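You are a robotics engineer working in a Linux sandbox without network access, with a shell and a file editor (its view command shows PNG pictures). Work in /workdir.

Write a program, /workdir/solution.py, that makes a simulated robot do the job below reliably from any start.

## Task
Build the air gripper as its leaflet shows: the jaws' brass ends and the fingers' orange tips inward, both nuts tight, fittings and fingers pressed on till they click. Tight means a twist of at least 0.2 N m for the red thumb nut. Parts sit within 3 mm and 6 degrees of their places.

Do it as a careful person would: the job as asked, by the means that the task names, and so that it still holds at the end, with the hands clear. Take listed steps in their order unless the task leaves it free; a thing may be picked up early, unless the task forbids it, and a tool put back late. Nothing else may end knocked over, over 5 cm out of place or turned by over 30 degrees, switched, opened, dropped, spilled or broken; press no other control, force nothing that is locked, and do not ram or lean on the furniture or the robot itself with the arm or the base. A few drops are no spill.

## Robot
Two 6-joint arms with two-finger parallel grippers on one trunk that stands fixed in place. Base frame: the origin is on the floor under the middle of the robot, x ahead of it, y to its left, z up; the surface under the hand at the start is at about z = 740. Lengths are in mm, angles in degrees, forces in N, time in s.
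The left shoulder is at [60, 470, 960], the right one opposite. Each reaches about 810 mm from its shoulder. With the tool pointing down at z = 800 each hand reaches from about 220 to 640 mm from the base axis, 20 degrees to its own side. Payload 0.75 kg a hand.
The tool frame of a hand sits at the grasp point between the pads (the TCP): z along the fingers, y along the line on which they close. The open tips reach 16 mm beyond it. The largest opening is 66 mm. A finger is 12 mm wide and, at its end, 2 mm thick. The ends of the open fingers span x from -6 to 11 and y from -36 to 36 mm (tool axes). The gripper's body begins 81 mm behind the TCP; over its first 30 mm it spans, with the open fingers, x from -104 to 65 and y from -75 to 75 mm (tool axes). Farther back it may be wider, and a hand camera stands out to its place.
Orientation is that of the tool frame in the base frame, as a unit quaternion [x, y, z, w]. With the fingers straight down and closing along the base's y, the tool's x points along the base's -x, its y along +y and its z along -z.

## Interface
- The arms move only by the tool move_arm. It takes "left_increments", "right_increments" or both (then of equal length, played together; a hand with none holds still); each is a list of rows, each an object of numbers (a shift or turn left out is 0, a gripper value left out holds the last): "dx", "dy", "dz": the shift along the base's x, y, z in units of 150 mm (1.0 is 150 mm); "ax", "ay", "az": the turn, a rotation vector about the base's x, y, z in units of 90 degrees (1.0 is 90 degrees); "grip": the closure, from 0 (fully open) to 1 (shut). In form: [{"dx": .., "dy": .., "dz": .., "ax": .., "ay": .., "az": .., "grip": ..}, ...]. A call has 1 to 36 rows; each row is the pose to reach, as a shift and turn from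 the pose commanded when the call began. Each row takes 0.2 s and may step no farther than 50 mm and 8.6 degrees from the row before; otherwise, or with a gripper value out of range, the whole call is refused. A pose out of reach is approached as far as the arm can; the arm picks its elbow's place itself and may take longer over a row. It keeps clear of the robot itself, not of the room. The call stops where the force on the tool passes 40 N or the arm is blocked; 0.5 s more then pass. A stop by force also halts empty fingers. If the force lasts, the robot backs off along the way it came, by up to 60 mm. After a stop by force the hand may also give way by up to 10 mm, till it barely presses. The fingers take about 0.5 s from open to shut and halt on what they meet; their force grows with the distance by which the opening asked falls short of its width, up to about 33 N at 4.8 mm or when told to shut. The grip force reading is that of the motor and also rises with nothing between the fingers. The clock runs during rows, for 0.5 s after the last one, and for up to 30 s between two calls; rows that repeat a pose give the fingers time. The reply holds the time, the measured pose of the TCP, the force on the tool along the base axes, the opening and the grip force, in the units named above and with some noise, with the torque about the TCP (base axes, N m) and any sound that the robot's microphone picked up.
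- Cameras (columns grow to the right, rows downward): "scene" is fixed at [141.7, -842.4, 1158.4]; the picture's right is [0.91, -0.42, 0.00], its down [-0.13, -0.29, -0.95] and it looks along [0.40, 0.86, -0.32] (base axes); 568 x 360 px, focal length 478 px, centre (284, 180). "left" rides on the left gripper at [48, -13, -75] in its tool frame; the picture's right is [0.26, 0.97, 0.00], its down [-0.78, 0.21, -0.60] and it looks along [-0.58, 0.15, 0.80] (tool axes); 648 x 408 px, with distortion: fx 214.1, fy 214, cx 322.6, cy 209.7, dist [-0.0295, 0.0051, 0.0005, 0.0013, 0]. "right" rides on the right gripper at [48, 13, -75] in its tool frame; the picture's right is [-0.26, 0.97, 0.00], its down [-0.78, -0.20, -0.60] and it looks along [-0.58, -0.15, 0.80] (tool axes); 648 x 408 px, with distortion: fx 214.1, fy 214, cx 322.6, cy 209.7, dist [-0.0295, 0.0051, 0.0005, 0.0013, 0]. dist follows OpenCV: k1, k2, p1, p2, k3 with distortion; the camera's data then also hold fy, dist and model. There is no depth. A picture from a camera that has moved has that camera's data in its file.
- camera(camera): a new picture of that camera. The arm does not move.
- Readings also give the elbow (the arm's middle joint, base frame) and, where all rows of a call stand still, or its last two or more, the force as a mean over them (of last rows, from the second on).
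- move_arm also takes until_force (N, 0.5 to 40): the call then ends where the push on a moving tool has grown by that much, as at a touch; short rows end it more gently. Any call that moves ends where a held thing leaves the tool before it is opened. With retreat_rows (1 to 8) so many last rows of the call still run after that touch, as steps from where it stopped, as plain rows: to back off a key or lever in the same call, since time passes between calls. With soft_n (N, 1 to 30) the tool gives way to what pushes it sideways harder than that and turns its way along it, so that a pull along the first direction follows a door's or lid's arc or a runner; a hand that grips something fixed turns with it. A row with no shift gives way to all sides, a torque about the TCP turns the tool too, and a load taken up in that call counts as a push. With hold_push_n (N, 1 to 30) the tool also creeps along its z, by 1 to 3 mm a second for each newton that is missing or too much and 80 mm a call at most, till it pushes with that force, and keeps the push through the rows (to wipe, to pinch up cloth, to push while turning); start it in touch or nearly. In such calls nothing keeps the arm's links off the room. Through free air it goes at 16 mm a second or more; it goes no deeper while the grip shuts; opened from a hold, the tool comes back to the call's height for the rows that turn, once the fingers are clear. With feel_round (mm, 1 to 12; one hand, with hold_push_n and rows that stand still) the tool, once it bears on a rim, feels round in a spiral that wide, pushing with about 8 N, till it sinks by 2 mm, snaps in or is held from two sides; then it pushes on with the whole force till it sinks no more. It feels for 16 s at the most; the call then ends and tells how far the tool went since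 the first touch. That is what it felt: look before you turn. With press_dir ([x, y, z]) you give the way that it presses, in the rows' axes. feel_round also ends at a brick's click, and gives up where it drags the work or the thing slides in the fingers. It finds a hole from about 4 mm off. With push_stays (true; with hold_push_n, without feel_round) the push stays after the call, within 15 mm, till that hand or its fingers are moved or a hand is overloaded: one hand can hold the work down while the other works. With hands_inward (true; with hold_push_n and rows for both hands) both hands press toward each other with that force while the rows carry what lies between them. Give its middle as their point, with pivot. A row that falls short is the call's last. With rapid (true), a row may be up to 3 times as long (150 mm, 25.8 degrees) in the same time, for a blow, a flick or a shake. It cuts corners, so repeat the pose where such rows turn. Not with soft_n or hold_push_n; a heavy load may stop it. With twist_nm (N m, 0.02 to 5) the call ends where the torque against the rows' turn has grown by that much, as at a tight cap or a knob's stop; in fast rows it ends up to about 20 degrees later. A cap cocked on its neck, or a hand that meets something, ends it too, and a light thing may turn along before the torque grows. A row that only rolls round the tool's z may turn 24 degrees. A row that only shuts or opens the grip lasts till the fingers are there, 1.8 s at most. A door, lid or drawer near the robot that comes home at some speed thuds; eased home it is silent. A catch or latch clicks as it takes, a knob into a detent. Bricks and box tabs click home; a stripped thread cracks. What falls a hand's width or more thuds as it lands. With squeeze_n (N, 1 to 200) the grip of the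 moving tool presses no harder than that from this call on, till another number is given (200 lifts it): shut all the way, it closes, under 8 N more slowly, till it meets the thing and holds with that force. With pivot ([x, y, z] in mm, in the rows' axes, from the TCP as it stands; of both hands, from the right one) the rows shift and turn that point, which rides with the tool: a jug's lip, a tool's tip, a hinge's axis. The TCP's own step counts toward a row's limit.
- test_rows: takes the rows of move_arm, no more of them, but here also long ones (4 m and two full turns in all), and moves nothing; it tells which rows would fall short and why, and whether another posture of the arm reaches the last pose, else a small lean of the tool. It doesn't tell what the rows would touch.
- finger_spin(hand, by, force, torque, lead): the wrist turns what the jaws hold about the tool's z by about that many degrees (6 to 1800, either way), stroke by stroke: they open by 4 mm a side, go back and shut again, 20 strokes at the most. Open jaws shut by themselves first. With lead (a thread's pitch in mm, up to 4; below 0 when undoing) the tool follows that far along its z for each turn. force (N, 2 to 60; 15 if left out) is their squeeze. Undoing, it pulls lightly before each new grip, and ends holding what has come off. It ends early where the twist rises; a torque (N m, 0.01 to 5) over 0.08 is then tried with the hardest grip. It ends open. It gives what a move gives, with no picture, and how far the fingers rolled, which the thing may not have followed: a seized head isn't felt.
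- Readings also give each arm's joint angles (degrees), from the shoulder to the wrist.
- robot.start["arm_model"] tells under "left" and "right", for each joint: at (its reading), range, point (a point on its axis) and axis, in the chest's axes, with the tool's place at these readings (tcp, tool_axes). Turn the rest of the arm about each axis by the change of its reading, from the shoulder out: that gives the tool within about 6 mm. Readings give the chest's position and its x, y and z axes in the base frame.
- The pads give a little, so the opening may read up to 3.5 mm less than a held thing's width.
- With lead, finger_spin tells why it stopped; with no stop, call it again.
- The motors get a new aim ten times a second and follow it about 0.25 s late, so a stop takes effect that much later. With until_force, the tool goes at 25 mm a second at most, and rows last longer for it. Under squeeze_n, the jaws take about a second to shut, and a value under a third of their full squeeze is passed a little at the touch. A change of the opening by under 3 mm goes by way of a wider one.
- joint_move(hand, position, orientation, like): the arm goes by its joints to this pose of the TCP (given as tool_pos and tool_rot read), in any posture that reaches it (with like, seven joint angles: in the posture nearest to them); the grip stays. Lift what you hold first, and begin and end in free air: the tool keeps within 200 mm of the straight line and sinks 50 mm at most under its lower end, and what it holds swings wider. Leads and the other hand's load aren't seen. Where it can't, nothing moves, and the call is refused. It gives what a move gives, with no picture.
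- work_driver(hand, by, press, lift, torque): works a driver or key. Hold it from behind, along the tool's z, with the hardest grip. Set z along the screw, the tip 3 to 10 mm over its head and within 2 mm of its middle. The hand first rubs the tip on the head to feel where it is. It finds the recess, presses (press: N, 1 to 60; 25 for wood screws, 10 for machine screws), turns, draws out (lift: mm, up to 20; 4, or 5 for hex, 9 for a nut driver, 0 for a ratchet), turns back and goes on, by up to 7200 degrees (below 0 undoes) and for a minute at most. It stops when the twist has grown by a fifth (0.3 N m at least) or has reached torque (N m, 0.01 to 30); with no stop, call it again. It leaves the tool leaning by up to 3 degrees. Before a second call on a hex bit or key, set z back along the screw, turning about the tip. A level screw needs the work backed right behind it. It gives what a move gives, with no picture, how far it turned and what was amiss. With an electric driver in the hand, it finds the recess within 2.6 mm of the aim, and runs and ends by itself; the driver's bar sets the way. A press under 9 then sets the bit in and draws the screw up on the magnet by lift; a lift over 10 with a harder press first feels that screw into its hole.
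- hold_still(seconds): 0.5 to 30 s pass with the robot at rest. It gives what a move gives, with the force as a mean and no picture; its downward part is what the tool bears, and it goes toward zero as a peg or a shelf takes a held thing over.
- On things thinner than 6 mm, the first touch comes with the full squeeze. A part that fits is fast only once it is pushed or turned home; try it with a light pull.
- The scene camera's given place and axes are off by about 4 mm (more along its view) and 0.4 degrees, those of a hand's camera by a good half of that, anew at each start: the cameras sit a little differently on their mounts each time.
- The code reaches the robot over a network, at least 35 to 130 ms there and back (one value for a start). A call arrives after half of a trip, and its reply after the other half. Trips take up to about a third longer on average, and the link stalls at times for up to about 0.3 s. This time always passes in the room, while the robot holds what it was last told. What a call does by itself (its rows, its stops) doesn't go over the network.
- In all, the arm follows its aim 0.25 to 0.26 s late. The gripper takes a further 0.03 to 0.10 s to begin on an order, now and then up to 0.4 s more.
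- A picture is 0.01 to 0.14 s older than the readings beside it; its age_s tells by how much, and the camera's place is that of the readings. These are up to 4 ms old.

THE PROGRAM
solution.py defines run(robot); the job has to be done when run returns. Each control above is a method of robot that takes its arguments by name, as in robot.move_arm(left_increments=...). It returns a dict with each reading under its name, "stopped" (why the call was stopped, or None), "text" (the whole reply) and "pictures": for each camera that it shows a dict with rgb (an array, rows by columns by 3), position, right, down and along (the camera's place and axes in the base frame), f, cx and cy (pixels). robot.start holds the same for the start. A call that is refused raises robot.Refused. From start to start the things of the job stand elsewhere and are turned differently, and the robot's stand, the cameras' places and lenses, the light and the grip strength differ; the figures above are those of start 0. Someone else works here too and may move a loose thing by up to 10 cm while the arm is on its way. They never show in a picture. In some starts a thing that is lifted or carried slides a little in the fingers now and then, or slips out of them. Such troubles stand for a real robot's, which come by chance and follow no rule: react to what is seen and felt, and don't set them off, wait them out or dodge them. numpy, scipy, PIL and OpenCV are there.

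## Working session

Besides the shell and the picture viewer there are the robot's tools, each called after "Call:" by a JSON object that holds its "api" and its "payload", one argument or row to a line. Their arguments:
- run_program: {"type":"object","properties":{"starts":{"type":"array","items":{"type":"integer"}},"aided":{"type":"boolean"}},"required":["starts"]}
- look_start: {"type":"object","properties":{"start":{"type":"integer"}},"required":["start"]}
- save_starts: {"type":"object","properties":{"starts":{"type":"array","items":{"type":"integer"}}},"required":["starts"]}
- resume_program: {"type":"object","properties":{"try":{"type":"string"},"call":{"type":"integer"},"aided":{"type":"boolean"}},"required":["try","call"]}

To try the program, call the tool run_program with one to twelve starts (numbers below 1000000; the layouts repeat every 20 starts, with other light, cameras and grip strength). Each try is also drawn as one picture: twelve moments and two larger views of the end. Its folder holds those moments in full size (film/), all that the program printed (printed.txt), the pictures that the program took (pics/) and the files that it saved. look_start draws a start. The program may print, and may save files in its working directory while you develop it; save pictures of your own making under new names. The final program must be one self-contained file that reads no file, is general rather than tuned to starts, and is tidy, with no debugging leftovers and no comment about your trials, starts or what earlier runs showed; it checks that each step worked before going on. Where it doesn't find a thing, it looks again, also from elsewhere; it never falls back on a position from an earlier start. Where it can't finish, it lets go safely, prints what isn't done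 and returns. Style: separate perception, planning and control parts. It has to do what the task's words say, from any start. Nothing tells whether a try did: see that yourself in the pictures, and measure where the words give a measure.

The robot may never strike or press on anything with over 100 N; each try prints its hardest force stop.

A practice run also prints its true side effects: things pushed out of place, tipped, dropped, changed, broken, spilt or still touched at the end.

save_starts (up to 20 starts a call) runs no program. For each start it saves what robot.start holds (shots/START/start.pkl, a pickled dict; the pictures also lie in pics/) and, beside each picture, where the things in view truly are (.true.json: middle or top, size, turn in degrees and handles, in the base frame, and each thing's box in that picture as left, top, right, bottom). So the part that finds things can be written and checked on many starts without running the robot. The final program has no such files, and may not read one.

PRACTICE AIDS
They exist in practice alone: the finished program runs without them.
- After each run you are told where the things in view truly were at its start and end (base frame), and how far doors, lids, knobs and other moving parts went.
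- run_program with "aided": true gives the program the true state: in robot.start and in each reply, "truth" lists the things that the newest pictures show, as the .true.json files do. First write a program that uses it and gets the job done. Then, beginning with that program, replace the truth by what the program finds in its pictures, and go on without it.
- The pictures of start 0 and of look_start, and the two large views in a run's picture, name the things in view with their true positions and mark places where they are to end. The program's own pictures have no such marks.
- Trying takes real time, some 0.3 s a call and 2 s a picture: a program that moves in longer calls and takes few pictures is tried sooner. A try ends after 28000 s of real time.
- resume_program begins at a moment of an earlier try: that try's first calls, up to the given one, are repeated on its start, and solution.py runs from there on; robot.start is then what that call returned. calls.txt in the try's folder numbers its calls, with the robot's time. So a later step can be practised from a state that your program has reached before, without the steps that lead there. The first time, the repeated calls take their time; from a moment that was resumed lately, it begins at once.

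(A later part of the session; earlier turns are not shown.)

```bash
cd /workdir; cat build.sh; wc -l src/*; cat src/g_planning.py
```

```text
#!/bin/bash
# usage: build.sh experiment.py [run call]   |   build.sh final
cd /workdir
if [ "$1" = final ]; then cat src/*.py | grep -v '# dev$' > solution.py; else
{ cat src/*.py devtail.py; if [ -n "$2" ]; then echo "RESUME=('$2',$3)"; else echo "RESUME=None"; fi; cat $1; } > solution.py; fi
python3 -c "import ast;ast.parse(open('solution.py').read())" && wc -l solution.py
   182 src/a_geometry.py
   134 src/b_shapes.py
   192 src/c_models.py
   248 src/d_vision.py
   135 src/e_filter.py
   407 src/f_world.py
   436 src/g_planning.py
   137 src/h_control.py
   453 src/i_job.py
  2324 total


# ======================================================================================
# Planning: room, reach and ways
# ======================================================================================

DOWN = np.diag([-1.0, 1.0, -1.0])
PINCH = np.array([PAD_X, 0.0, 13.0])
LEAST_SLACK, EASY_SLACK = 10.0, 38.0
LEAST_ELBOW_RISE = 51.0
STAND_EDGE, STAND_BERTH = np.array([171.0, 794.0]), 38.0
HAND_BOXES = {
    "rail": ((-27, 27), (-76, 76), (-112, -80)),
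    "camera": ((25, 65), (-27, 27), (-93, -67)),
    "bracket": ((-112, -27), (-28, 28), (-137, -90)),
    "wrist": ((-38, 38), (-38, 38), (-235, -112)),
}


def tool_pose(pinch, yaw=0.0, lean=0.0):
    """The tool with its pads at a point, turned about the vertical, then leaning about the line they close on."""
    rotation = turn((0, 0, yaw)) @ turn((0, -lean, 0)) @ DOWN
    return pose(pinch - rotation @ PINCH, rotation)


class Hull:
    """A convex piece of the hand or its load, in the tool's frame, that is to keep a margin."""

    def __init__(self, points, margin=0.0):
        self.points, self.margin = np.asarray(points, float), margin
        self.planes = np.unique(ConvexHull(self.points).equations.round(4), axis=0)


@functools.cache
def hand_hulls(width):
    hulls = [Hull(list(itertools.product(*box)), 5.0) for box in HAND_BOXES.values()]
    for shape, margin in ((FINGER_BLADE, 0.0), (FINGER_KNUCKLE, 2.0)):
        hulls += [Hull(points, margin) for points in both_fingers(shape, width)]
    return hulls


@functools.cache
def wire_points(kind):
    """Points along all edges of a kind's solids."""
    points = []
    for _, corners in kind.shape.solids:
        lower, upper = np.split(corners[::max(1, len(corners) // 24)], 2)
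        for starts, ends in ((lower, upper), (lower, np.roll(lower, 1, 0)), (upper, np.roll(upper, 1, 0))):
            for start, end in zip(starts, ends):
                points.append(np.linspace(start, end, int(np.linalg.norm(end - start) / 4) + 2))
    return np.concatenate(points)


class Room:
    """The table, the things on it and the robot's stand, as obstacles."""

    FAR = 40.0

    def __init__(self, placed, floor):
        """placed lists (kind, pose)."""
        self.floor = floor
        self.points = np.concatenate([apply(place, wire_points(kind)) for kind, place in placed] + [np.zeros((0, 3))])
        shape = Shape()
        for kind, place in placed:
            shape.include(kind.shape, place, edges=False)
        self.planes = [planes for planes, _ in shape.solids]
        self.low = np.array([corners.min(0) for _, corners in shape.solids]).reshape(-1, 3) - self.FAR
        self.high = np.array([corners.max(0) for _, corners in shape.solids]).reshape(-1, 3) + self.FAR

    def clearance(self, tool, hulls):
        """About the smallest distance between the hulls and the obstacles."""
        corners = apply(tool, np.concatenate([hull.points for hull in hulls]))
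        margins = np.concatenate([np.full(len(hull.points), hull.margin) for hull in hulls])
        off_stand = np.linalg.norm(np.maximum(corners[:, ::2] - STAND_EDGE, 0), axis=1) - STAND_BERTH
        least = min(self.FAR, (corners[:, 2] - self.floor - margins).min(), (off_stand - margins).min())
        near = ((corners[:, None] > self.low) & (corners[:, None] < self.high)).all(2)
        for index in np.flatnonzero(near.any(0)):
            planes, chosen = self.planes[index], near[:, index]
            least = min(least, ((corners[chosen] @ planes[:, :3].T - planes[:, 3]).max(1) - margins[chosen]).min())
        within = ((self.points > corners.min(0) - self.FAR) & (self.points < corners.max(0) + self.FAR)).all(1)
        points = apply(inverse(tool), self.points[within])
        for hull in hulls if len(points) else ():
            least = min(least, (points @ hull.planes[:, :3].T + hull.planes[:, 3]).max(1).min() - hull.margin)
        return least


def strain(linkage, tool):
    """What a pose of the tool asks of an arm; infinite where it can't be taken."""
    slack = linkage.slack(tool)
    if slack < LEAST_SLACK:
        return np.inf
    stretch = 0.04 * max(EASY_SLACK - slack, 0) ** 2 + 6 * max(LEAST_SLACK + 6 - slack, 0)
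    twist, pitch, roll = np.abs(linkage.wrist_angles(tool))
    if twist > 80 or not 14 < pitch < 115 or roll > 163 or linkage.elbow(tool)[2] - linkage.shoulder[2] < LEAST_ELBOW_RISE:
        return np.inf
    return stretch + 0.1 * twist + 0.05 * roll + 0.3 * max(roll - 110, 0) + 0.5 * max(30 - pitch, 0)


def within_reach(linkage, tool, slack=LEAST_SLACK):
    """The pose, drawn toward the shoulder on its level as far as it must be."""
    line = linkage.wrist(tool) - linkage.shoulder
    span = linkage.upper_arm + linkage.forearm - slack
    excess = np.linalg.norm(line[:2]) - np.sqrt(max(span ** 2 - line[2] ** 2, 0))
    return pose(tool[:3, 3] - max(excess, 0) * unit(line * (1, 1, 0)), tool[:3, :3])


def blend(linkage, start, end, share):
    """A pose between two others, on a way that keeps the wrist's roll within its range."""
    along = unit((1 - share) * start[:3, 2] + share * end[:3, 2])
    position = (1 - share) * start[:3, 3] + share * end[:3, 3]
    swing = np.cross(start[:3, 2], along)
    tool = pose(position, turn(unit(swing) * np.degrees(np.arcsin(np.linalg.norm(swing)))) @ start[:3, :3])
    roll = (1 - share) * linkage.wrist_angles(start)[2] + share * linkage.wrist_angles(end)[2]
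    return pose(position, turn(along * (roll - linkage.wrist_angles(tool)[2])) @ tool[:3, :3])


def leg(linkage, start, end, first=12.0, last=12.0, fastest=42.0):
    """Poses from one to another whose steps, in mm, grow from the first and shrink to the last."""
    step = gap(end, start)
    roll = abs(linkage.wrist_angles(end)[2] - linkage.wrist_angles(start)[2])
    swing = np.degrees(np.arccos(np.clip(start[:3, 2] @ end[:3, 2], -1, 1)))
    length = max(np.linalg.norm(step[:3]), 5.5 * max(np.linalg.norm(step[3:]), np.hypot(roll, swing)), 1e-3)
    marks = [0.0]
    while marks[-1] < length:
        marks.append(marks[-1] + min(fastest, first + 0.7 * marks[-1], last + 0.4 * (length - marks[-1])))
    if np.linalg.norm(step[3:]) < 10 and roll < 90:
        return [nudged(start, step * mark / marks[-1]) for mark in marks[1:]]
    return [blend(linkage, start, end, mark / marks[-1]) for mark in marks[1:-1]] + [end]


def way(linkage, room, hulls, start, goal):
    """Poses that lead clear of the room from the start to the goal and come down on it from above.

    They keep away from the stretched arm, which is slow to follow.
    """
    near_goal = within_reach(linkage, raised(goal, 12))
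    best = (-np.inf, None)
    for height in (0, 810, 845, 880, 915, 950, 1000):
        over_start = within_reach(linkage, raised(start, max(height - start[2, 3], 0)), 28.0)
        over_goal = within_reach(linkage, raised(goal, max(height - goal[2, 3], 28)), 28.0)
        rise = leg(linkage, start, over_start, 14, 25) if height > start[2, 3] else []
        across = leg(linkage, over_start if rise else start, over_goal, 25, 20)
        across = [within_reach(linkage, tool, 22.0) for tool in across]
        fall = leg(linkage, over_goal, near_goal, 16, 7) + leg(linkage, near_goal, goal, 6, 4)
        margin = min(room.clearance(raised(tool, -8), hulls) for tool in across)
        best = max(best, (margin, rise + across + fall), key=lambda option: option[0])
        if margin > 14:
            break
    return best[1]


# ======================================================================================
# Planning: grasps and seats
# ======================================================================================

class Hold:
    """A way to pinch a thing: the point on it, the turn of the hand about its z and its width there.

    A slanted hold, for a fallen part, closes at an angle to its cross-section. A makeshift hold meets
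    the part on its edges or off its middle; the part may turn in it.
    """

    def __init__(self, point, yaw, width, for_seat=True, slant=0):
        self.point, self.width = np.array(point, float), width
        self.frame = pose(point, turn((0, 0, yaw)) @ turn((slant, 0, 0)))
        self.makeshift = yaw % 90 != 0 or slant % 90 != 0 or abs(point[0]) > 10
        self.for_seat = for_seat and not self.makeshift
        self.least_width = 5.0 if slant else width - 4.5

    def grasp(self, lean):
        """The tool's pose in the thing's frame."""
        return self.frame @ tool_pose(np.zeros(3), 0, lean)


@functools.cache
def slanted_holds(kind):
    holds = []
    for yaw, slant, sense in itertools.product((0,) if kind.round else (0, 90), (90, 25, 45, 65, 115, 135, 155), (1, -1)):
        hold = Hold((0, 0, kind.middle[2]), yaw, 0.0, slant=sense * slant)
        points = apply(inverse(hold.frame), wire_points(kind))
        hold.width = 2 * np.abs(points[np.abs(points[:, 2]) < 10, 1]).max()
        holds += [hold] * bool(hold.width < OPEN_WIDTH - 12)
    return holds


HOLDS = {
    "fitting": [Hold((0, 0, 20), 0, 14)],
    "sensor": [Hold((0, 0, 31), 0, 13)],
    "piston": [Hold((0, 0, 19), 0, 12)],
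    "guide": [Hold((0, 0, 8), 90, 48), *(Hold((rail, 0, 10.5), 90, 15.5) for rail in (-16.2, 16.2))],
    "jaw": [Hold((0, 0, 21), yaw + skew, 13 if skew else 12) for skew in (0, -20, 20) for yaw in (0, 90, 180, 270)],
    "cover": [Hold((0, 0, 3), 90, 48), *(Hold((rail, 0, 3.5), 90, 15.5) for rail in (-15.3, 15.3))],
    "nut": [Hold((-2, 0, 19), 0, 25)],
    "finger": [*(Hold((0, 0, 36), yaw + skew, 21 if skew else 18.5) for skew in (0, -15, 15) for yaw in (90, 270)),
               *(Hold((0, 5.6, 42), yaw, 30, for_seat=False) for yaw in (0, 180))],
}
GRASP_PLAY, RELEASE_PLAY = 16.0, 8.0
MAT_GRAZE, MOST_LEAN = 2.5, 62.0
CLEAR, TIGHT = 1.5, -4.0
EASY_COST, AWKWARD_COST, MAKESHIFT_COST = 40.0, 90.0, 30.0
STAGES = {"left": (330, -50), "right": (400, -240)}
ARC_STEP, ARC_SLACK = 8, 26.0
THREAD_LENGTH, THREAD_PITCH = 7.4, 1.25


class Seat:
    """Where a part belongs: on which thing and where on it.

    Its guidance begins at depth above that place. The hand brings it down to the height short, from
    where it falls or is screwed home. mouth is the height of the first over the second.
    """

    def __init__(self, name, base, place, depth, short=0.0, clicks=False):
        self.name, self.base, self.place = name, base, place
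        self.mouth, self.short, self.clicks = depth - short, short, clicks
        self.threaded = name == "nut"
        self.part, self.done = None, False

    @property
    def pose(self):
        base = self.base.part or self.base if isinstance(self.base, Seat) else self.base
        return base.pose @ self.place


def seats_in_order(body):
    """The leaflet's steps."""
    fittings = [Seat("fitting", body, pose((x, y, z - 11)), 11, clicks=True) for x, y, z in PORTS[::-1]]
    sensors = [Seat("sensor", body, pose((x, y, z - 20)), 20) for x, y, z in SENSOR_HOLES[::-1]]
    piston = Seat("piston", body, pose((0, 0, BLOCK_TOP - 20)), 20, short=7)
    guide = Seat("guide", body, pose((0, 0, BLOCK_TOP)), STUD_TOP - BLOCK_TOP)
    jaws = [Seat("jaw", guide, upright(0, side * 23.5, 4, 90 + 90 * side), 12) for side in (1, -1)]
    cover = Seat("cover", body, pose((0, 0, BLOCK_TOP + GUIDE_HEIGHT)), 19)
    nuts = [Seat("nut", body, pose((0, side * STUD_Y, BLOCK_TOP + GUIDE_HEIGHT + COVER_HEIGHT)), 9, short=THREAD_LENGTH)
            for side in (-1, 1)]
    fingers = [Seat("finger", jaw, pose((0, 0, 18)), 13, clicks=True) for jaw in jaws]
    return [*fittings, *sensors, piston, guide, *jaws, cover, *nuts, *fingers]


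class Plan:
    """One carrying of a thing: by which hand, held how, taken under which of its turns, and to what pose."""

    def __init__(self, side, thing, hold, lean, spin, goal, cost):
        self.side, self.thing, self.hold, self.lean = side, thing, hold, lean
        self.spin, self.goal, self.cost = spin, goal, cost
        self.grasp = hold.grasp(lean)
        self.seat = None

    @property
    def end(self):
        """The thing's pose at its goal, as it is known now."""
        return raised(self.seat.pose, self.seat.short) @ self.goal if self.seat else self.goal

    @property
    def put(self):
        """The tool's pose that brings the thing there, as it sits in the hand now."""
        return self.end @ inverse(self.thing.place.value)

    def clearing(self, place):
        """How far the hand has to rise for its tips to be clear above the thing at a pose."""
        return ((self.thing.kind.corners - self.hold.point) @ place[2, :3]).max() + 8

    @property
    def take(self):
        """The tool's pose at the thing, as it is known now."""
        return self.thing.pose @ spun(self.spin) @ self.grasp


def cheapest(plans):
    return min(filter(None, plans), key=lambda plan: plan.cost, default=None)


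class Planner:
    """Chooses grasps that serve both where a thing is and where it has to go.

    foreseen are seats that count as filled. failed are poses of the tool that led to a setback.
    """

    def __init__(self, world, foreseen=()):
        self.world = world
        self.foreseen = [(KINDS[seat.name], seat.pose) for seat in foreseen]
        self.failed = []

    def room(self, *but, also=(), floor=TABLE_Z - MAT_GRAZE):
        placed = [(thing.kind, thing.pose) for thing in self.world.known(*but) if not thing.holder]
        return Room([*placed, *self.foreseen, *also], floor)

    def effort(self, side, tool, rise):
        """The cost of a pose at which the hand takes or leaves a thing, and above which it must be able to rise."""
        linkage = self.world.hands[side].linkage
        lean, roll = 180 - tilt_of(tool), abs(np.degrees(np.arcsin(tool[2, 1])))
        if lean > MOST_LEAN or roll > 30 or linkage.slack(raised(tool, rise)) < LEAST_SLACK:
            return np.inf
        failures = sum(np.abs(gap(tool, other)).max() < 7 for other in self.failed)
        return strain(linkage, tool) + 0.5 * lean + roll + 25 * failures

    def best_turn(self, side, room, places, grasp, opening, rise, least=CLEAR):
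        """Among poses of a thing, the cost and index of the one that a hand serves best with that grasp.

        A pose at which the hand may brush against something costs so much that it is a last resort.
        """
        tools = [place @ grasp for place in places]
        costs = [self.effort(side, tool, rise) for tool in tools]
        best = (np.inf, None)
        for index in np.argsort(costs):
            if costs[index] >= best[0]:
                break
            clearance = min(room.clearance(raised(tools[index], height), hand_hulls(opening)) for height in (0, rise / 2))
            if clearance > least:
                cost = costs[index] + 3 * max(5 - clearance, 0) + (clearance < CLEAR) * (150 - 20 * clearance)
                best = min(best, (cost, index), key=lambda option: option[0])
        return best

    def carry(self, side, thing, start, goals, depth, holds, leans):
        """The best plan for one hand to take the thing from a pose to one of the goal poses, or None."""
        room, room_there = self.room(thing, also=[(thing.kind, start)]), self.room(thing)
        starts = [start @ spun(angle) for angle in thing.kind.turns]
        best = None
        for lean, hold in itertools.product(sorted(leans, key=abs), holds):
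            extra = MAKESHIFT_COST * hold.makeshift
            if best and best.cost <= extra + abs(lean) * (not fallen(start)):
                continue
            grasp = hold.grasp(lean)
            take, spin = self.best_turn(side, room, starts, grasp, min(hold.width + GRASP_PLAY, OPEN_WIDTH), 25, TIGHT)
            if spin is None or best and take + extra > best.cost:
                continue
            put, goal = self.best_turn(side, room_there, goals, grasp, hold.width + RELEASE_PLAY, depth + 15)
            if goal is not None and (not best or take + put + extra < best.cost):
                best = Plan(side, thing, hold, lean, thing.kind.turns[spin], goals[goal], take + put + extra)
        return best

    def to_seat(self, thing, seat):
        goals = [raised(seat.pose, seat.short) @ spun(angle) for angle in thing.kind.turns]
        holds = [hold for hold in HOLDS[seat.name] if hold.for_seat]
        leans = range(0 if seat.threaded else -28, 29, 4)
        plan = self.carry("right", thing, thing.pose, goals, seat.mouth, holds, leans)
        if plan:
            plan.seat, plan.goal = seat, inverse(raised(seat.pose, seat.short)) @ plan.goal
        return plan

    def mat_goals(self, side, thing, rest):
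        """Poses for the thing, so resting, on a place of the mat that has room round it and suits the right hand."""
        points = self.room(thing).points
        spots = np.array(list(itertools.product(range(290, 461, 10), range(-380, 61, 10))), float)
        free = cKDTree(points[:, :2]).query(spots)[0] - thing.kind.radius
        costs = np.linalg.norm(spots - STAGES[side], axis=1) + 4 * np.maximum(45 - free, 0) + 1000 * (free < 15)
        x, y = spots[costs.argmin()]
        step = 15 if thing.kind.round and not lies(rest) else 30
        return [upright(x, y, TABLE_Z, angle) @ rest for angle in range(-180, 180, step)]

    def stand_up(self, side, thing, start):
        """A plan that stands the thing upright where the right hand can take it to its seat.

        One that lies head down is more than the hand can turn; it is let go aslant and rights itself.
        """
        kind, short = thing.kind, tilt_of(start) - 90
        tilts = [(short, 0), (-short, 0), (0, short), (0, -short)] if 10 < short < 30 else [(0, 0)]
        goals = [goal for tilt in tilts for goal in self.mat_goals(side, thing, kind.resting(turn((*tilt, 0))))]
        return self.carry(side, thing, start, goals, 0, HOLDS[kind.name], range(-70, 71, 5))

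    def shift(self, side, thing, goals):
        """A plan that takes a fallen thing, in any way that it can be pinched, to one of the goals."""
        holds = HOLDS[thing.kind.name] + slanted_holds(thing.kind)
        return self.carry(side, thing, thing.pose, goals, 0, holds, range(-175, 181, 5))

    def side_goals(self, side, thing):
        return [goal for rest in thing.kind.side_rests for goal in self.mat_goals(side, thing, rest)]

    def lay_ready(self, side, thing):
        """A plan that lays a fallen thing on its side in such a way that the same hand can then stand it up."""
        sequels = [(goal, self.stand_up(side, thing, goal)) for goal in self.side_goals(side, thing)]
        return self.shift(side, thing, [goal for goal, sequel in sequels if sequel and sequel.cost < AWKWARD_COST])

    def fetch(self, side, thing):
        """A plan that only brings a fallen thing into the open, or lays it down if it stands there on its head."""
        if not thing.staged:
            return self.shift(side, thing, self.mat_goals(side, thing, thing.kind.resting(thing.pose[:3, :3])))
        return self.shift(side, thing, self.side_goals(side, thing)) if tilt_of(thing.pose) > 150 else None

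    def to_mat(self, thing):
        """Stands the thing on the mat; if it has fallen and that is awkward, prepares for it."""
        plan = cheapest(self.stand_up(side, thing, thing.pose) for side in STAGES)
        if lies(thing.pose) and not (plan and thing.staged):
            for prepare, side in itertools.product((self.lay_ready, self.fetch), ("right", "left")):
                if not plan or plan.cost > AWKWARD_COST:
                    plan = cheapest([plan, prepare(side, thing)])
        return plan

    def next_move(self, thing, seat):
        """Straight to the seat where that is easy, else by way of the mat."""
        direct = self.to_seat(thing, seat)
        if direct and (direct.cost < EASY_COST or thing.staged):
            return direct
        return self.to_mat(thing) or direct

    def early_move(self, thing, seats):
        """A plan that fetches a thing to the mat if the seats, once filled, would make it harder to reach."""
        now, later = self.to_mat(thing), Planner(self.world, seats).to_mat(thing)
        return now if now and (not later or later.cost > now.cost + 3) else None

    def suits(self, plan):
        """Whether the hand can still finish a plan, with the thing as it now sits in the fingers."""
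        opening = plan.hold.width + RELEASE_PLAY
        return (np.isfinite(strain(self.world.hands[plan.side].linkage, plan.put))
                and self.room().clearance(plan.put, hand_hulls(opening)) > -1.5)

    def divert(self, plan):
        """Changes a plan so that the held thing goes to the mat: upright if the hand can, else as it hangs."""
        thing, grasp = plan.thing, inverse(plan.thing.place.value)
        for rest in (thing.kind.rests[0], thing.kind.resting(thing.pose[:3, :3])):
            goals = self.mat_goals(plan.side, thing, rest)
            index = self.best_turn(plan.side, self.room(), goals, grasp, plan.hold.width + RELEASE_PLAY, 15)[1]
            if index is not None:
                break
        plan.seat, plan.goal = None, goals[len(goals) // 2 if index is None else index]

    def arc(self, tool, axis, sense, most):
        """Poses, one at least, by which the right hand swings about an upright axis as far as it easily can."""
        hand, tools = self.world.hands["right"], []
        for angle in np.arange(ARC_STEP, most + 1, ARC_STEP):
            swung = about(axis, (0, 0, sense * angle)) @ tool
            read = hand.read_for(swung)
            if tools and (strain(hand.linkage, read) > 30 or hand.linkage.slack(read) < ARC_SLACK):
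                break
            tools.append(swung)
        return tools

    def winding_grasp(self, seat, height, stroke, depth):
        """The hand, that much deeper than usual, at a nut that high over its seat, wound back for a clockwise stroke."""
        axis = raised(seat.pose, height)[:3, 3]
        outward = heading(axis - self.world.hands["right"].linkage.shoulder)
        options = []
        for lean in range(0, 29, 2):
            middle = pose(axis) @ spun(outward) @ tool_pose(HOLDS["nut"][0].point, 0, lean) @ pose((0, 0, depth))
            tools = self.arc(middle, axis, 1, stroke / 2)
            options.append((2 * ARC_STEP * len(tools) / stroke - lean / 100, tools[-1]))
        return max(options, key=lambda option: option[0])[1]
```

```bash
cd /workdir; cat src/i_job.py
```

```text
# ======================================================================================
# Control: the job
# ======================================================================================

PARKS = {"left": tool_pose((270, 300, 980), -50), "right": tool_pose((320, -330, 960), 40)}
LOOKOUTS = {
    "left": [((400, 110, 925), 0), ((330, 130, 925), 0), ((480, 130, 925), 30)],
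    "right": [((420, -130, 925), 0), ((400, -300, 925), 0), ((560, -300, 925), 0), ((540, -230, 925), 60),
              ((560, -340, 900), -50), ((600, -260, 900), 20), ((330, -220, 925), -40)],
}
ROUND_ABOUT = [((-45, 0), 0), ((-120, 0), 0), ((10, -70), 50), ((0, 70), -50), ((50, 0), 0)]
TRAVEL_FLOOR = TABLE_Z + 40
WIDE_SEARCH = (1.0, 4.0)
MOST_RISE = 3.5
MOST_CARRIES, MOST_STROKES, FIRM_STROKES = 10, 60, 4
LONG_STROKE, SHORT_STROKE = 296, 48
FIRST_TWIST, FIRM_TWIST, MOST_TWIST = 0.15, 0.28, 0.5
NUT_HOLD = HOLDS["nut"][0]
NUT_OPENING = NUT_HOLD.width + 12


class Unfinished(Exception):
    """The job can't go on."""


class Job:
    def __init__(self, robot):
        self.robot, self.world = robot, World(robot.start)
        self.planner = Planner(self.world)
        self.arms = {side: Arm(robot, hand) for side, hand in self.world.hands.items()}
        self.seats = seats_in_order(self.world.one("body"))
        self.parked = set()

    # Getting about

    def hulls(self, arm, opening=None):
        load = self.world.held_by(arm.hand)
        hulls = hand_hulls(round(opening or arm.hand.width))
        return hulls + [Hull(apply(load.place.value, load.kind.corners))] if load else hulls

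    def travel(self, arm, goal, opening=None):
        arm.travel(self.planner.room(floor=TRAVEL_FLOOR), goal, self.hulls(arm, opening), opening)

    def park(self, arm):
        for _ in range(3):
            if arm.side not in self.parked:
                try:
                    self.travel(arm, PARKS[arm.side])
                    self.parked.add(arm.side)
                except Setback:
                    arm.lift(40)

    def go(self, arm, goal, opening=None):
        """Takes one hand to a pose, after the other has made room."""
        for other in self.arms.values():
            if other is not arm:
                self.park(other)
        self.parked.discard(arm.side)
        self.travel(arm, within_reach(arm.hand.linkage, goal), opening)

    def line_up(self, arm, goal, tolerance):
        """Sinks to a pose in free air, and corrects what it is off sideways."""
        for _ in range(3):
            arm.approach(goal, 3.0 if arm.tool[2, 3] - goal[2, 3] < 25 else 6.0)
            off = gap(goal, arm.tool)
            note("lined up", off)  # dev
            if np.linalg.norm(off[:2]) < tolerance:
                return
            goal = raised(goal, -min(1.0, off[2] + 1.0)) if off[2] > -1 else goal

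    def back_off(self, arm, opening, height=28):
        with contextlib.suppress(Setback):
            arm.set_opening(opening)
        arm.settle()
        arm.lift(height)

    # Looking

    def look(self, arm, *but):
        """Takes a picture and learns from it of all things, but for the given ones."""
        reply = self.robot.camera(camera=arm.side)
        view = self.world.take_in(reply["pictures"][arm.side], arm.side, *but)
        _looked(self, view, reply, but)  # dev
        return view

    def look_from(self, side, spot, yaw):
        arm, room = self.arms[side], self.planner.room()
        tool = tool_pose(spot, yaw)
        while room.clearance(within_reach(arm.hand.linkage, tool, EASY_SLACK), hand_hulls(OPEN_WIDTH)) < 20:
            tool = raised(tool, 10)
        with contextlib.suppress(Setback):
            self.go(arm, within_reach(arm.hand.linkage, tool, 20.0), OPEN_WIDTH)
        return self.look(arm)

    def survey(self):
        world = self.world
        for spot, yaw in LOOKOUTS["left"]:
            world.find(self.look_from("left", spot, yaw), "board")
            if world.one("board").known:
                break
        for number, (spot, yaw) in enumerate(LOOKOUTS["right"]):
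            view = self.look_from("right", spot, yaw)
            world.find_body(view)
            world.find_leaflet(view)
            for name in ("guide", "cover", *(("finger", "jaw") if number > 0 else ())):
                world.find(view, name)
            if all(thing.known for thing in world.things) and world.body_votes > 12:
                break
        _report(self)  # dev
        self.seek_missing()
        if not world.one("body").known:
            raise Unfinished("the body wasn't found")

    def seek(self, thing):
        """Looks for a thing where it was last or a little back along its way, then all over the table."""
        lookouts = [(side, spot, yaw) for side in LOOKOUTS for spot, yaw in LOOKOUTS[side]]
        if thing.met:
            back = (thing.hints[0] - thing.pose)[:2, 3] if thing.hints else np.zeros(2)
            last = thing.pose[:2, 3] + min(np.linalg.norm(back), 70) * unit(back)
            side = "left" if last[1] > 0 else "right"
            lookouts.sort(key=lambda lookout: np.linalg.norm(lookout[1][:2] - last))
            lookouts[:0] = [(side, (*(last + shift), TABLE_Z + 90), yaw) for shift, yaw in ROUND_ABOUT]
        thing.sought = True
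        for lookout in lookouts:
            self.world.find(self.look_from(*lookout), thing.kind.name, thorough=True)
            if thing.known:
                return

    def seek_missing(self):
        for thing in self.world.things:
            if thing.kind.keys and not thing.known and not thing.sought:
                self.seek(thing)

    def sight_goal(self, plan):
        """Sees from close by that the thing is about where the plan takes it from."""
        thing, planned = plan.thing, plan.take
        view = self.look(self.arms[plan.side], thing)
        seen = self.world.observe(view, thing, WIDE_SEARCH)
        _sighted(self, view, thing)  # dev
        if not seen:
            self.world.lose(thing)
            self.world.find(view, thing.kind.name, thorough=True)
        if not seen or np.abs(gap(plan.take, planned)).max() > 10:
            raise Setback(f"the {thing.kind.name} isn't where it was")

    def sight_load(self, plan):
        """Sees how the thing sits in the fingers."""
        arm = self.arms[plan.side]
        self.check_grip(arm, plan.hold)
        view = self.look(arm)
        self.world.observe(view, plan.thing, WIDE_SEARCH)
        _sighted(self, view, plan.thing)  # dev
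        note("in hand", gap(plan.thing.place.value, inverse(plan.grasp)))  # dev

    def rise(self, arm, thing):
        """How far a part is seen above its place. A part that seems high or doesn't show gets a second look."""
        rises = []
        for _ in range(2):
            rise = self.world.rise(self.look(arm, thing), thing)
            if rise is not None and rise < MOST_RISE:
                return rise
            rises.append(rise)
            arm.lift(15)
        return 0.0 if None in rises else min(rises)

    # Taking and putting

    @staticmethod
    def check_grip(arm, hold):
        if not hold.least_width < arm.hand.width < hold.width + 2.5:
            raise Setback("the fingers don't hold the part")

    def pick(self, plan):
        arm, thing = self.arms[plan.side], plan.thing
        clearing = plan.clearing(thing.pose)
        self.go(arm, raised(plan.take, clearing + 10), min(plan.hold.width + GRASP_PLAY, OPEN_WIDTH))
        self.sight_goal(plan)
        self.line_up(arm, raised(plan.take, clearing), 3.5)
        for tolerance in (3.0, 4.0, 10.0):
            arm.approach(plan.take)
            note("at take, off", gap(plan.take, arm.tool))  # dev
            if np.linalg.norm(gap(plan.take, arm.tool)[:3]) < tolerance:
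                break
        else:
            raise Setback("the hand doesn't get to the part")
        arm.set_opening(0)
        note("closed", arm.hand.width, arm.reply[arm.side + "_grasp_force"], gap(plan.take, arm.tool))  # dev
        self.world.take_up(thing, arm.hand, plan.spin, plan.hold.point, plan.grasp)
        self.check_grip(arm, plan.hold)
        arm.lift(22)
        self.check_grip(arm, plan.hold)
        if plan.seat:
            self.sight_load(plan)

    def let_go(self, plan, place, shift):
        arm = self.arms[plan.side]
        self.world.put_down(plan.thing, place, shift)
        self.back_off(arm, plan.hold.width + RELEASE_PLAY, plan.clearing(place) + 4)

    def set_down(self, plan):
        arm, thing = self.arms[plan.side], plan.thing
        self.go(arm, raised(plan.put, 14))
        self.sight_load(plan)
        if not self.planner.suits(plan):
            raise Setback("the place on the mat isn't free any more")
        plan.goal = levelled(thing.pose, plan.goal)
        arm.glide(raised(plan.put, -2), 3.0)
        note("down, off", gap(plan.put, arm.tool), arm.force)  # dev
        if self.height(plan) > 10:
            raise Setback("the part doesn't get down to the mat")
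        rest = plan.goal if lies(plan.goal) else raised(thing.kind.rests[0], TABLE_Z)
        self.let_go(plan, levelled(thing.pose, rest), 1.5)
        thing.staged = True

    # Fitting the parts

    def height(self, plan):
        """How far the held part still is above where the hand is to bring it."""
        return self.arms[plan.side].tool[2, 3] - plan.put[2, 3]

    def sink(self, plan, height, stir):
        """Lowers the part to a height. If it catches it is stirred, and if it binds when well in, pressed lightly."""
        arm = self.arms[plan.side]
        goal, enough = raised(plan.put, height), max(height + 3.2, 4.0)
        arm.glide(goal, 3.0)
        note("sunk to", round(height, 1), gap(goal, arm.tool), arm.force)  # dev
        if self.height(plan) > enough:
            angles = np.radians(np.arange(0, 541, 36))
            arm.follow([nudged(goal, np.r_[radius * np.cos(angle), radius * np.sin(angle), 0, 0, 0, 0])
                        for angle, radius in zip(angles, stir * np.sin(angles / 3) ** 2)])
            note("STIRRED", gap(goal, arm.tool), arm.force)  # dev
        if enough < self.height(plan) < plan.seat.mouth - 5:
            arm.press(goal, 7)
            arm.ease()
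            note("PRESSED", gap(goal, arm.tool), arm.force)  # dev
        if self.height(plan) > enough:
            raise Setback(f"the {plan.seat.name} catches on its way in")

    def press_home(self, plan):
        """Pushes harder and harder until the part clicks."""
        arm = self.arms[plan.side]
        for beyond in (9, 15, 22, 30):
            if arm.clicked:
                break
            arm.press(plan.put, beyond)
            note("pushed, off", gap(plan.put, arm.tool), arm.force)  # dev
        arm.ease()
        note("eased, off", gap(plan.put, arm.tool), arm.force)  # dev
        if not arm.clicked:
            raise Setback(f"the {plan.seat.name} doesn't click")

    def insert(self, plan, attempt):
        arm, seat = self.arms[plan.side], plan.seat
        if attempt == 0 or apart(plan.put, arm.tool) > 15:
            self.go(arm, raised(plan.put, seat.mouth + 16))
            self.sight_load(plan)
        self.line_up(arm, raised(plan.put, seat.mouth + 8), 5.0)
        self.sight_load(plan)
        if not self.planner.suits(plan):
            raise Setback(f"the {seat.name} sits badly in the fingers")
        self.line_up(arm, raised(plan.put, seat.mouth + 4), 1.5)
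        arm.clicked = False
        for height in np.linspace(seat.mouth - 5, -3, int((seat.mouth - 2) / 7) + 1 + (seat.mouth > 4)):
            self.sink(plan, height, 3.0 + attempt)
        self.check_grip(arm, plan.hold)
        if seat.clicks:
            self.press_home(plan)
        if seat.threaded:
            arm.follow(self.planner.arc(arm.hand.true_for(arm.aim), seat.pose[:3, 3], -1, SHORT_STROKE))
        self.let_go(plan, plan.end if seat.threaded else seat.pose @ plan.goal, 0.5)
        self.check_seat(plan)

    def check_seat(self, plan):
        arm, thing, seat = self.arms[plan.side], plan.thing, plan.seat
        rise = self.rise(arm, thing)
        note("SEATED", seat.name, round(rise, 1))  # dev
        if not (arm.clicked if seat.clicks else rise < MOST_RISE):
            self.world.put_down(thing, raised(thing.pose, rise), 0.5)
            raise Setback(f"the {seat.name} didn't stay down")
        thing.seat, seat.part = seat, thing

    # Tightening the nuts

    def wind_back(self, seat, height, stroke, depth):
        """Brings the open hand round the nut to where a clockwise stroke begins, and returns that stroke."""
        arm, axis = self.arms["right"], seat.pose[:3, 3]
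        start = self.planner.winding_grasp(seat, height, stroke, depth)
        if np.linalg.norm(gap(start, arm.tool)[:3]) > 20 or arm.tool[2, 3] > start[2, 3] + 12:
            self.go(arm, raised(start, 24), NUT_OPENING)
            self.look(arm, seat.part)
            self.line_up(arm, raised(start, 16), 2.5)
        else:
            tools = [start] + self.planner.arc(start, axis, -1, LONG_STROKE)
            here = np.argmax([tool[:3, 1] @ arm.tool[:3, 1] for tool in tools])
            arm.follow(tools[here::-1], NUT_OPENING)
            arm.settle()
        note("back", gap(start, arm.tool))  # dev
        if np.abs(gap(start, arm.tool)[:3]).max() > 3.0:
            arm.approach(start, 3.0)
        return self.planner.arc(start, axis, -1, stroke)

    def run_down(self, seat, height):
        """One long stroke. Returns the nut's new height and whether it has begun to resist."""
        arm = self.arms["right"]
        stroke = self.wind_back(seat, height, min(360 * height / THREAD_PITCH + SHORT_STROKE, LONG_STROKE), 2)
        resists = not arm.follow(stroke, 0, twist_nm=FIRST_TWIST)
        if not resists:
            self.check_grip(arm, NUT_HOLD)
        left_out = (angle_about(UP, stroke[-1][:3, 1], arm.tool[:3, 1]) + 20) % 360 - 20
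        note("turned", round(ARC_STEP * len(stroke) - left_out), "RESISTS" * resists, "height", round(height, 1), "twist", round(arm.twist, 2), arm.force, arm.hand.width, gap(stroke[-1], arm.tool), _nut(seat))  # dev
        return max(height - THREAD_PITCH * (ARC_STEP * len(stroke) - left_out) / 360, 0.0), resists

    def wrench(self, seat, height):
        """One short stroke with a deep grip, step by step. Returns the highest twist once the grip has settled."""
        arm = self.arms["right"]
        stroke = self.wind_back(seat, height, SHORT_STROKE, 7)
        arm.set_opening(0)
        twists = []
        for tool, short in itertools.product(stroke, (ARC_STEP / 2, 0)):
            arm.follow([about(seat.pose[:3, 3], short * UP) @ tool])
            self.check_grip(arm, NUT_HOLD)
            twists.append(arm.twist)
            if arm.twist > MOST_TWIST:
                break
        note("wrenched", " ".join(f"{t:.2f}" for t in twists), arm.force, arm.hand.width, gap(tool, arm.tool), _nut(seat))  # dev
        return max(twists[2:] or twists)

    def tighten(self, seat):
        """Screws the nut down until it has stood a firm twist in several strokes, and tells whether it has.

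        The twist counts from what the wrist reads while the nut turns freely.
        """
        arm, nut = self.arms["right"], seat.part
        height, resists, idle, firm, setbacks = THREAD_LENGTH, False, [0.0], 0, 0
        for _ in range(MOST_STROKES):
            try:
                if height > 0 and not resists:
                    height, resists = self.run_down(seat, height)
                    idle += [] if resists else [arm.twist]
                else:
                    twist = self.wrench(seat, height) - np.median(idle)
                    resists = twist > FIRST_TWIST + 0.05
                    firm = firm + (twist > FIRM_TWIST) if resists else 0
                setbacks = 0
            except Setback as setback:
                note("SETBACK in tighten", setback)  # dev
                self.back_off(arm, NUT_OPENING)
                setbacks += 1
            if firm == FIRM_STROKES or setbacks == 4:
                break
        self.back_off(arm, NUT_OPENING)
        if setbacks and height > THREAD_LENGTH - 1:
            self.world.lose(nut, nut.pose)
            seat.part = None
            return False
        self.world.put_down(nut, seat.pose, 0.3)
        note("TIGHT", firm, round(np.median(idle), 2), _nut(seat))  # dev
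        return self.rise(arm, nut) < MOST_RISE and firm == FIRM_STROKES

    # The whole job

    def deliver(self, plan):
        """Brings the held thing to its seat; if that fails again and again, to the mat, to be taken anew."""
        arm, last = self.arms[plan.side], 5
        for attempt in range(last + 1):
            try:
                return self.insert(plan, attempt) if plan.seat else self.set_down(plan)
            except Setback as setback:
                if not plan.thing.holder or attempt == last:
                    raise
                print(f"Trying again: {setback}.")
                note("SETBACK in deliver", setback)  # dev
                self.check_grip(arm, plan.hold)
                arm.settle()
                arm.lift(max(plan.seat.mouth + 10 - self.height(plan), 10) if plan.seat else 15)
                if attempt >= 2 or not self.planner.suits(plan):
                    self.planner.divert(plan)

    def carry_out(self, plan):
        """Tries a plan. After a setback the hand is empty and clear."""
        note("PLAN", plan.thing.kind.name, plan.side, "lean", plan.lean, "*" * plan.hold.makeshift, "yaw", round(yaw_of(plan.take)), "seat" if plan.seat else (plan.goal[:2, 3], round(tilt_of(plan.goal))), round(plan.cost))  # dev
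        arm, thing, take = self.arms[plan.side], plan.thing, plan.take
        hints = [thing.pose, *([plan.end, plan.seat.pose @ plan.goal] if plan.seat else [])]
        try:
            self.pick(plan)
            self.deliver(plan)
        except Setback as setback:
            print(f"Starting over with the {thing.kind.name}: {setback}.")
            note("SETBACK", setback)  # dev
            self.planner.failed.append(take)
            if thing.holder:
                self.world.lose(thing, *hints)
            self.back_off(arm, max(arm.opening, plan.hold.width + RELEASE_PLAY))

    def choose(self, seat):
        """The next plan toward filling a seat. A part that is already there comes first."""
        self.seek_missing()
        spare = [thing for thing in self.world.all(seat.name) if not thing.seat]
        for forget in (lambda thing: self.world.lose(thing, thing.pose), self.world.doubt, None):
            known = [thing for thing in spare if thing.known]
            known = [thing for thing in known if apart(thing.pose, seat.pose) < 12] or known
            plans = list(filter(None, (self.planner.next_move(thing, seat) for thing in known)))
            if plans:
                return min(plans, key=lambda plan: (not plan.seat, plan.cost))
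            for thing in spare if forget else ():
                forget(thing)
                self.seek(thing)
        raise Unfinished(f"no {seat.name} was found within reach")

    def fill(self, seat):
        for _ in range(MOST_CARRIES):
            self.carry_out(self.choose(seat))
            seat.done = bool(seat.part) and (not seat.threaded or self.tighten(seat))
            if seat.part:
                return
        raise Unfinished(f"the {seat.name} doesn't go to its place")

    def clear_surroundings(self):
        """Parts that the growing gripper would make harder to reach are fetched to the mat first."""
        for name in ("jaw", "finger"):
            last = max(number for number, seat in enumerate(self.seats) if seat.name == name)
            for thing, _ in itertools.product(self.world.all(name), range(3)):
                self.seek_missing()
                if thing.known and not (thing.seat or thing.staged or thing.may_wait):
                    plan = self.planner.early_move(thing, self.seats[:last])
                    thing.may_wait = not plan
                    if plan:
                        self.carry_out(plan)

    def build(self):
        self.survey()
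        for seat in self.seats:
            self.clear_surroundings()
            self.fill(seat)

    def withdraw(self):
        for arm in self.arms.values():
            self.park(arm)


def run(robot):
    robot = _tap(robot)  # dev
    job = Job(robot)
    return _dev_run(job)  # dev
    try:
        job.build()
    except Unfinished as trouble:
        print(f"Can't go on: {trouble}.")
    job.withdraw()
    undone = [seat.name for seat in job.seats if not seat.done]
    print(f"Not fitted or not tight: {', '.join(undone)}." if undone else "The gripper is built.")
```

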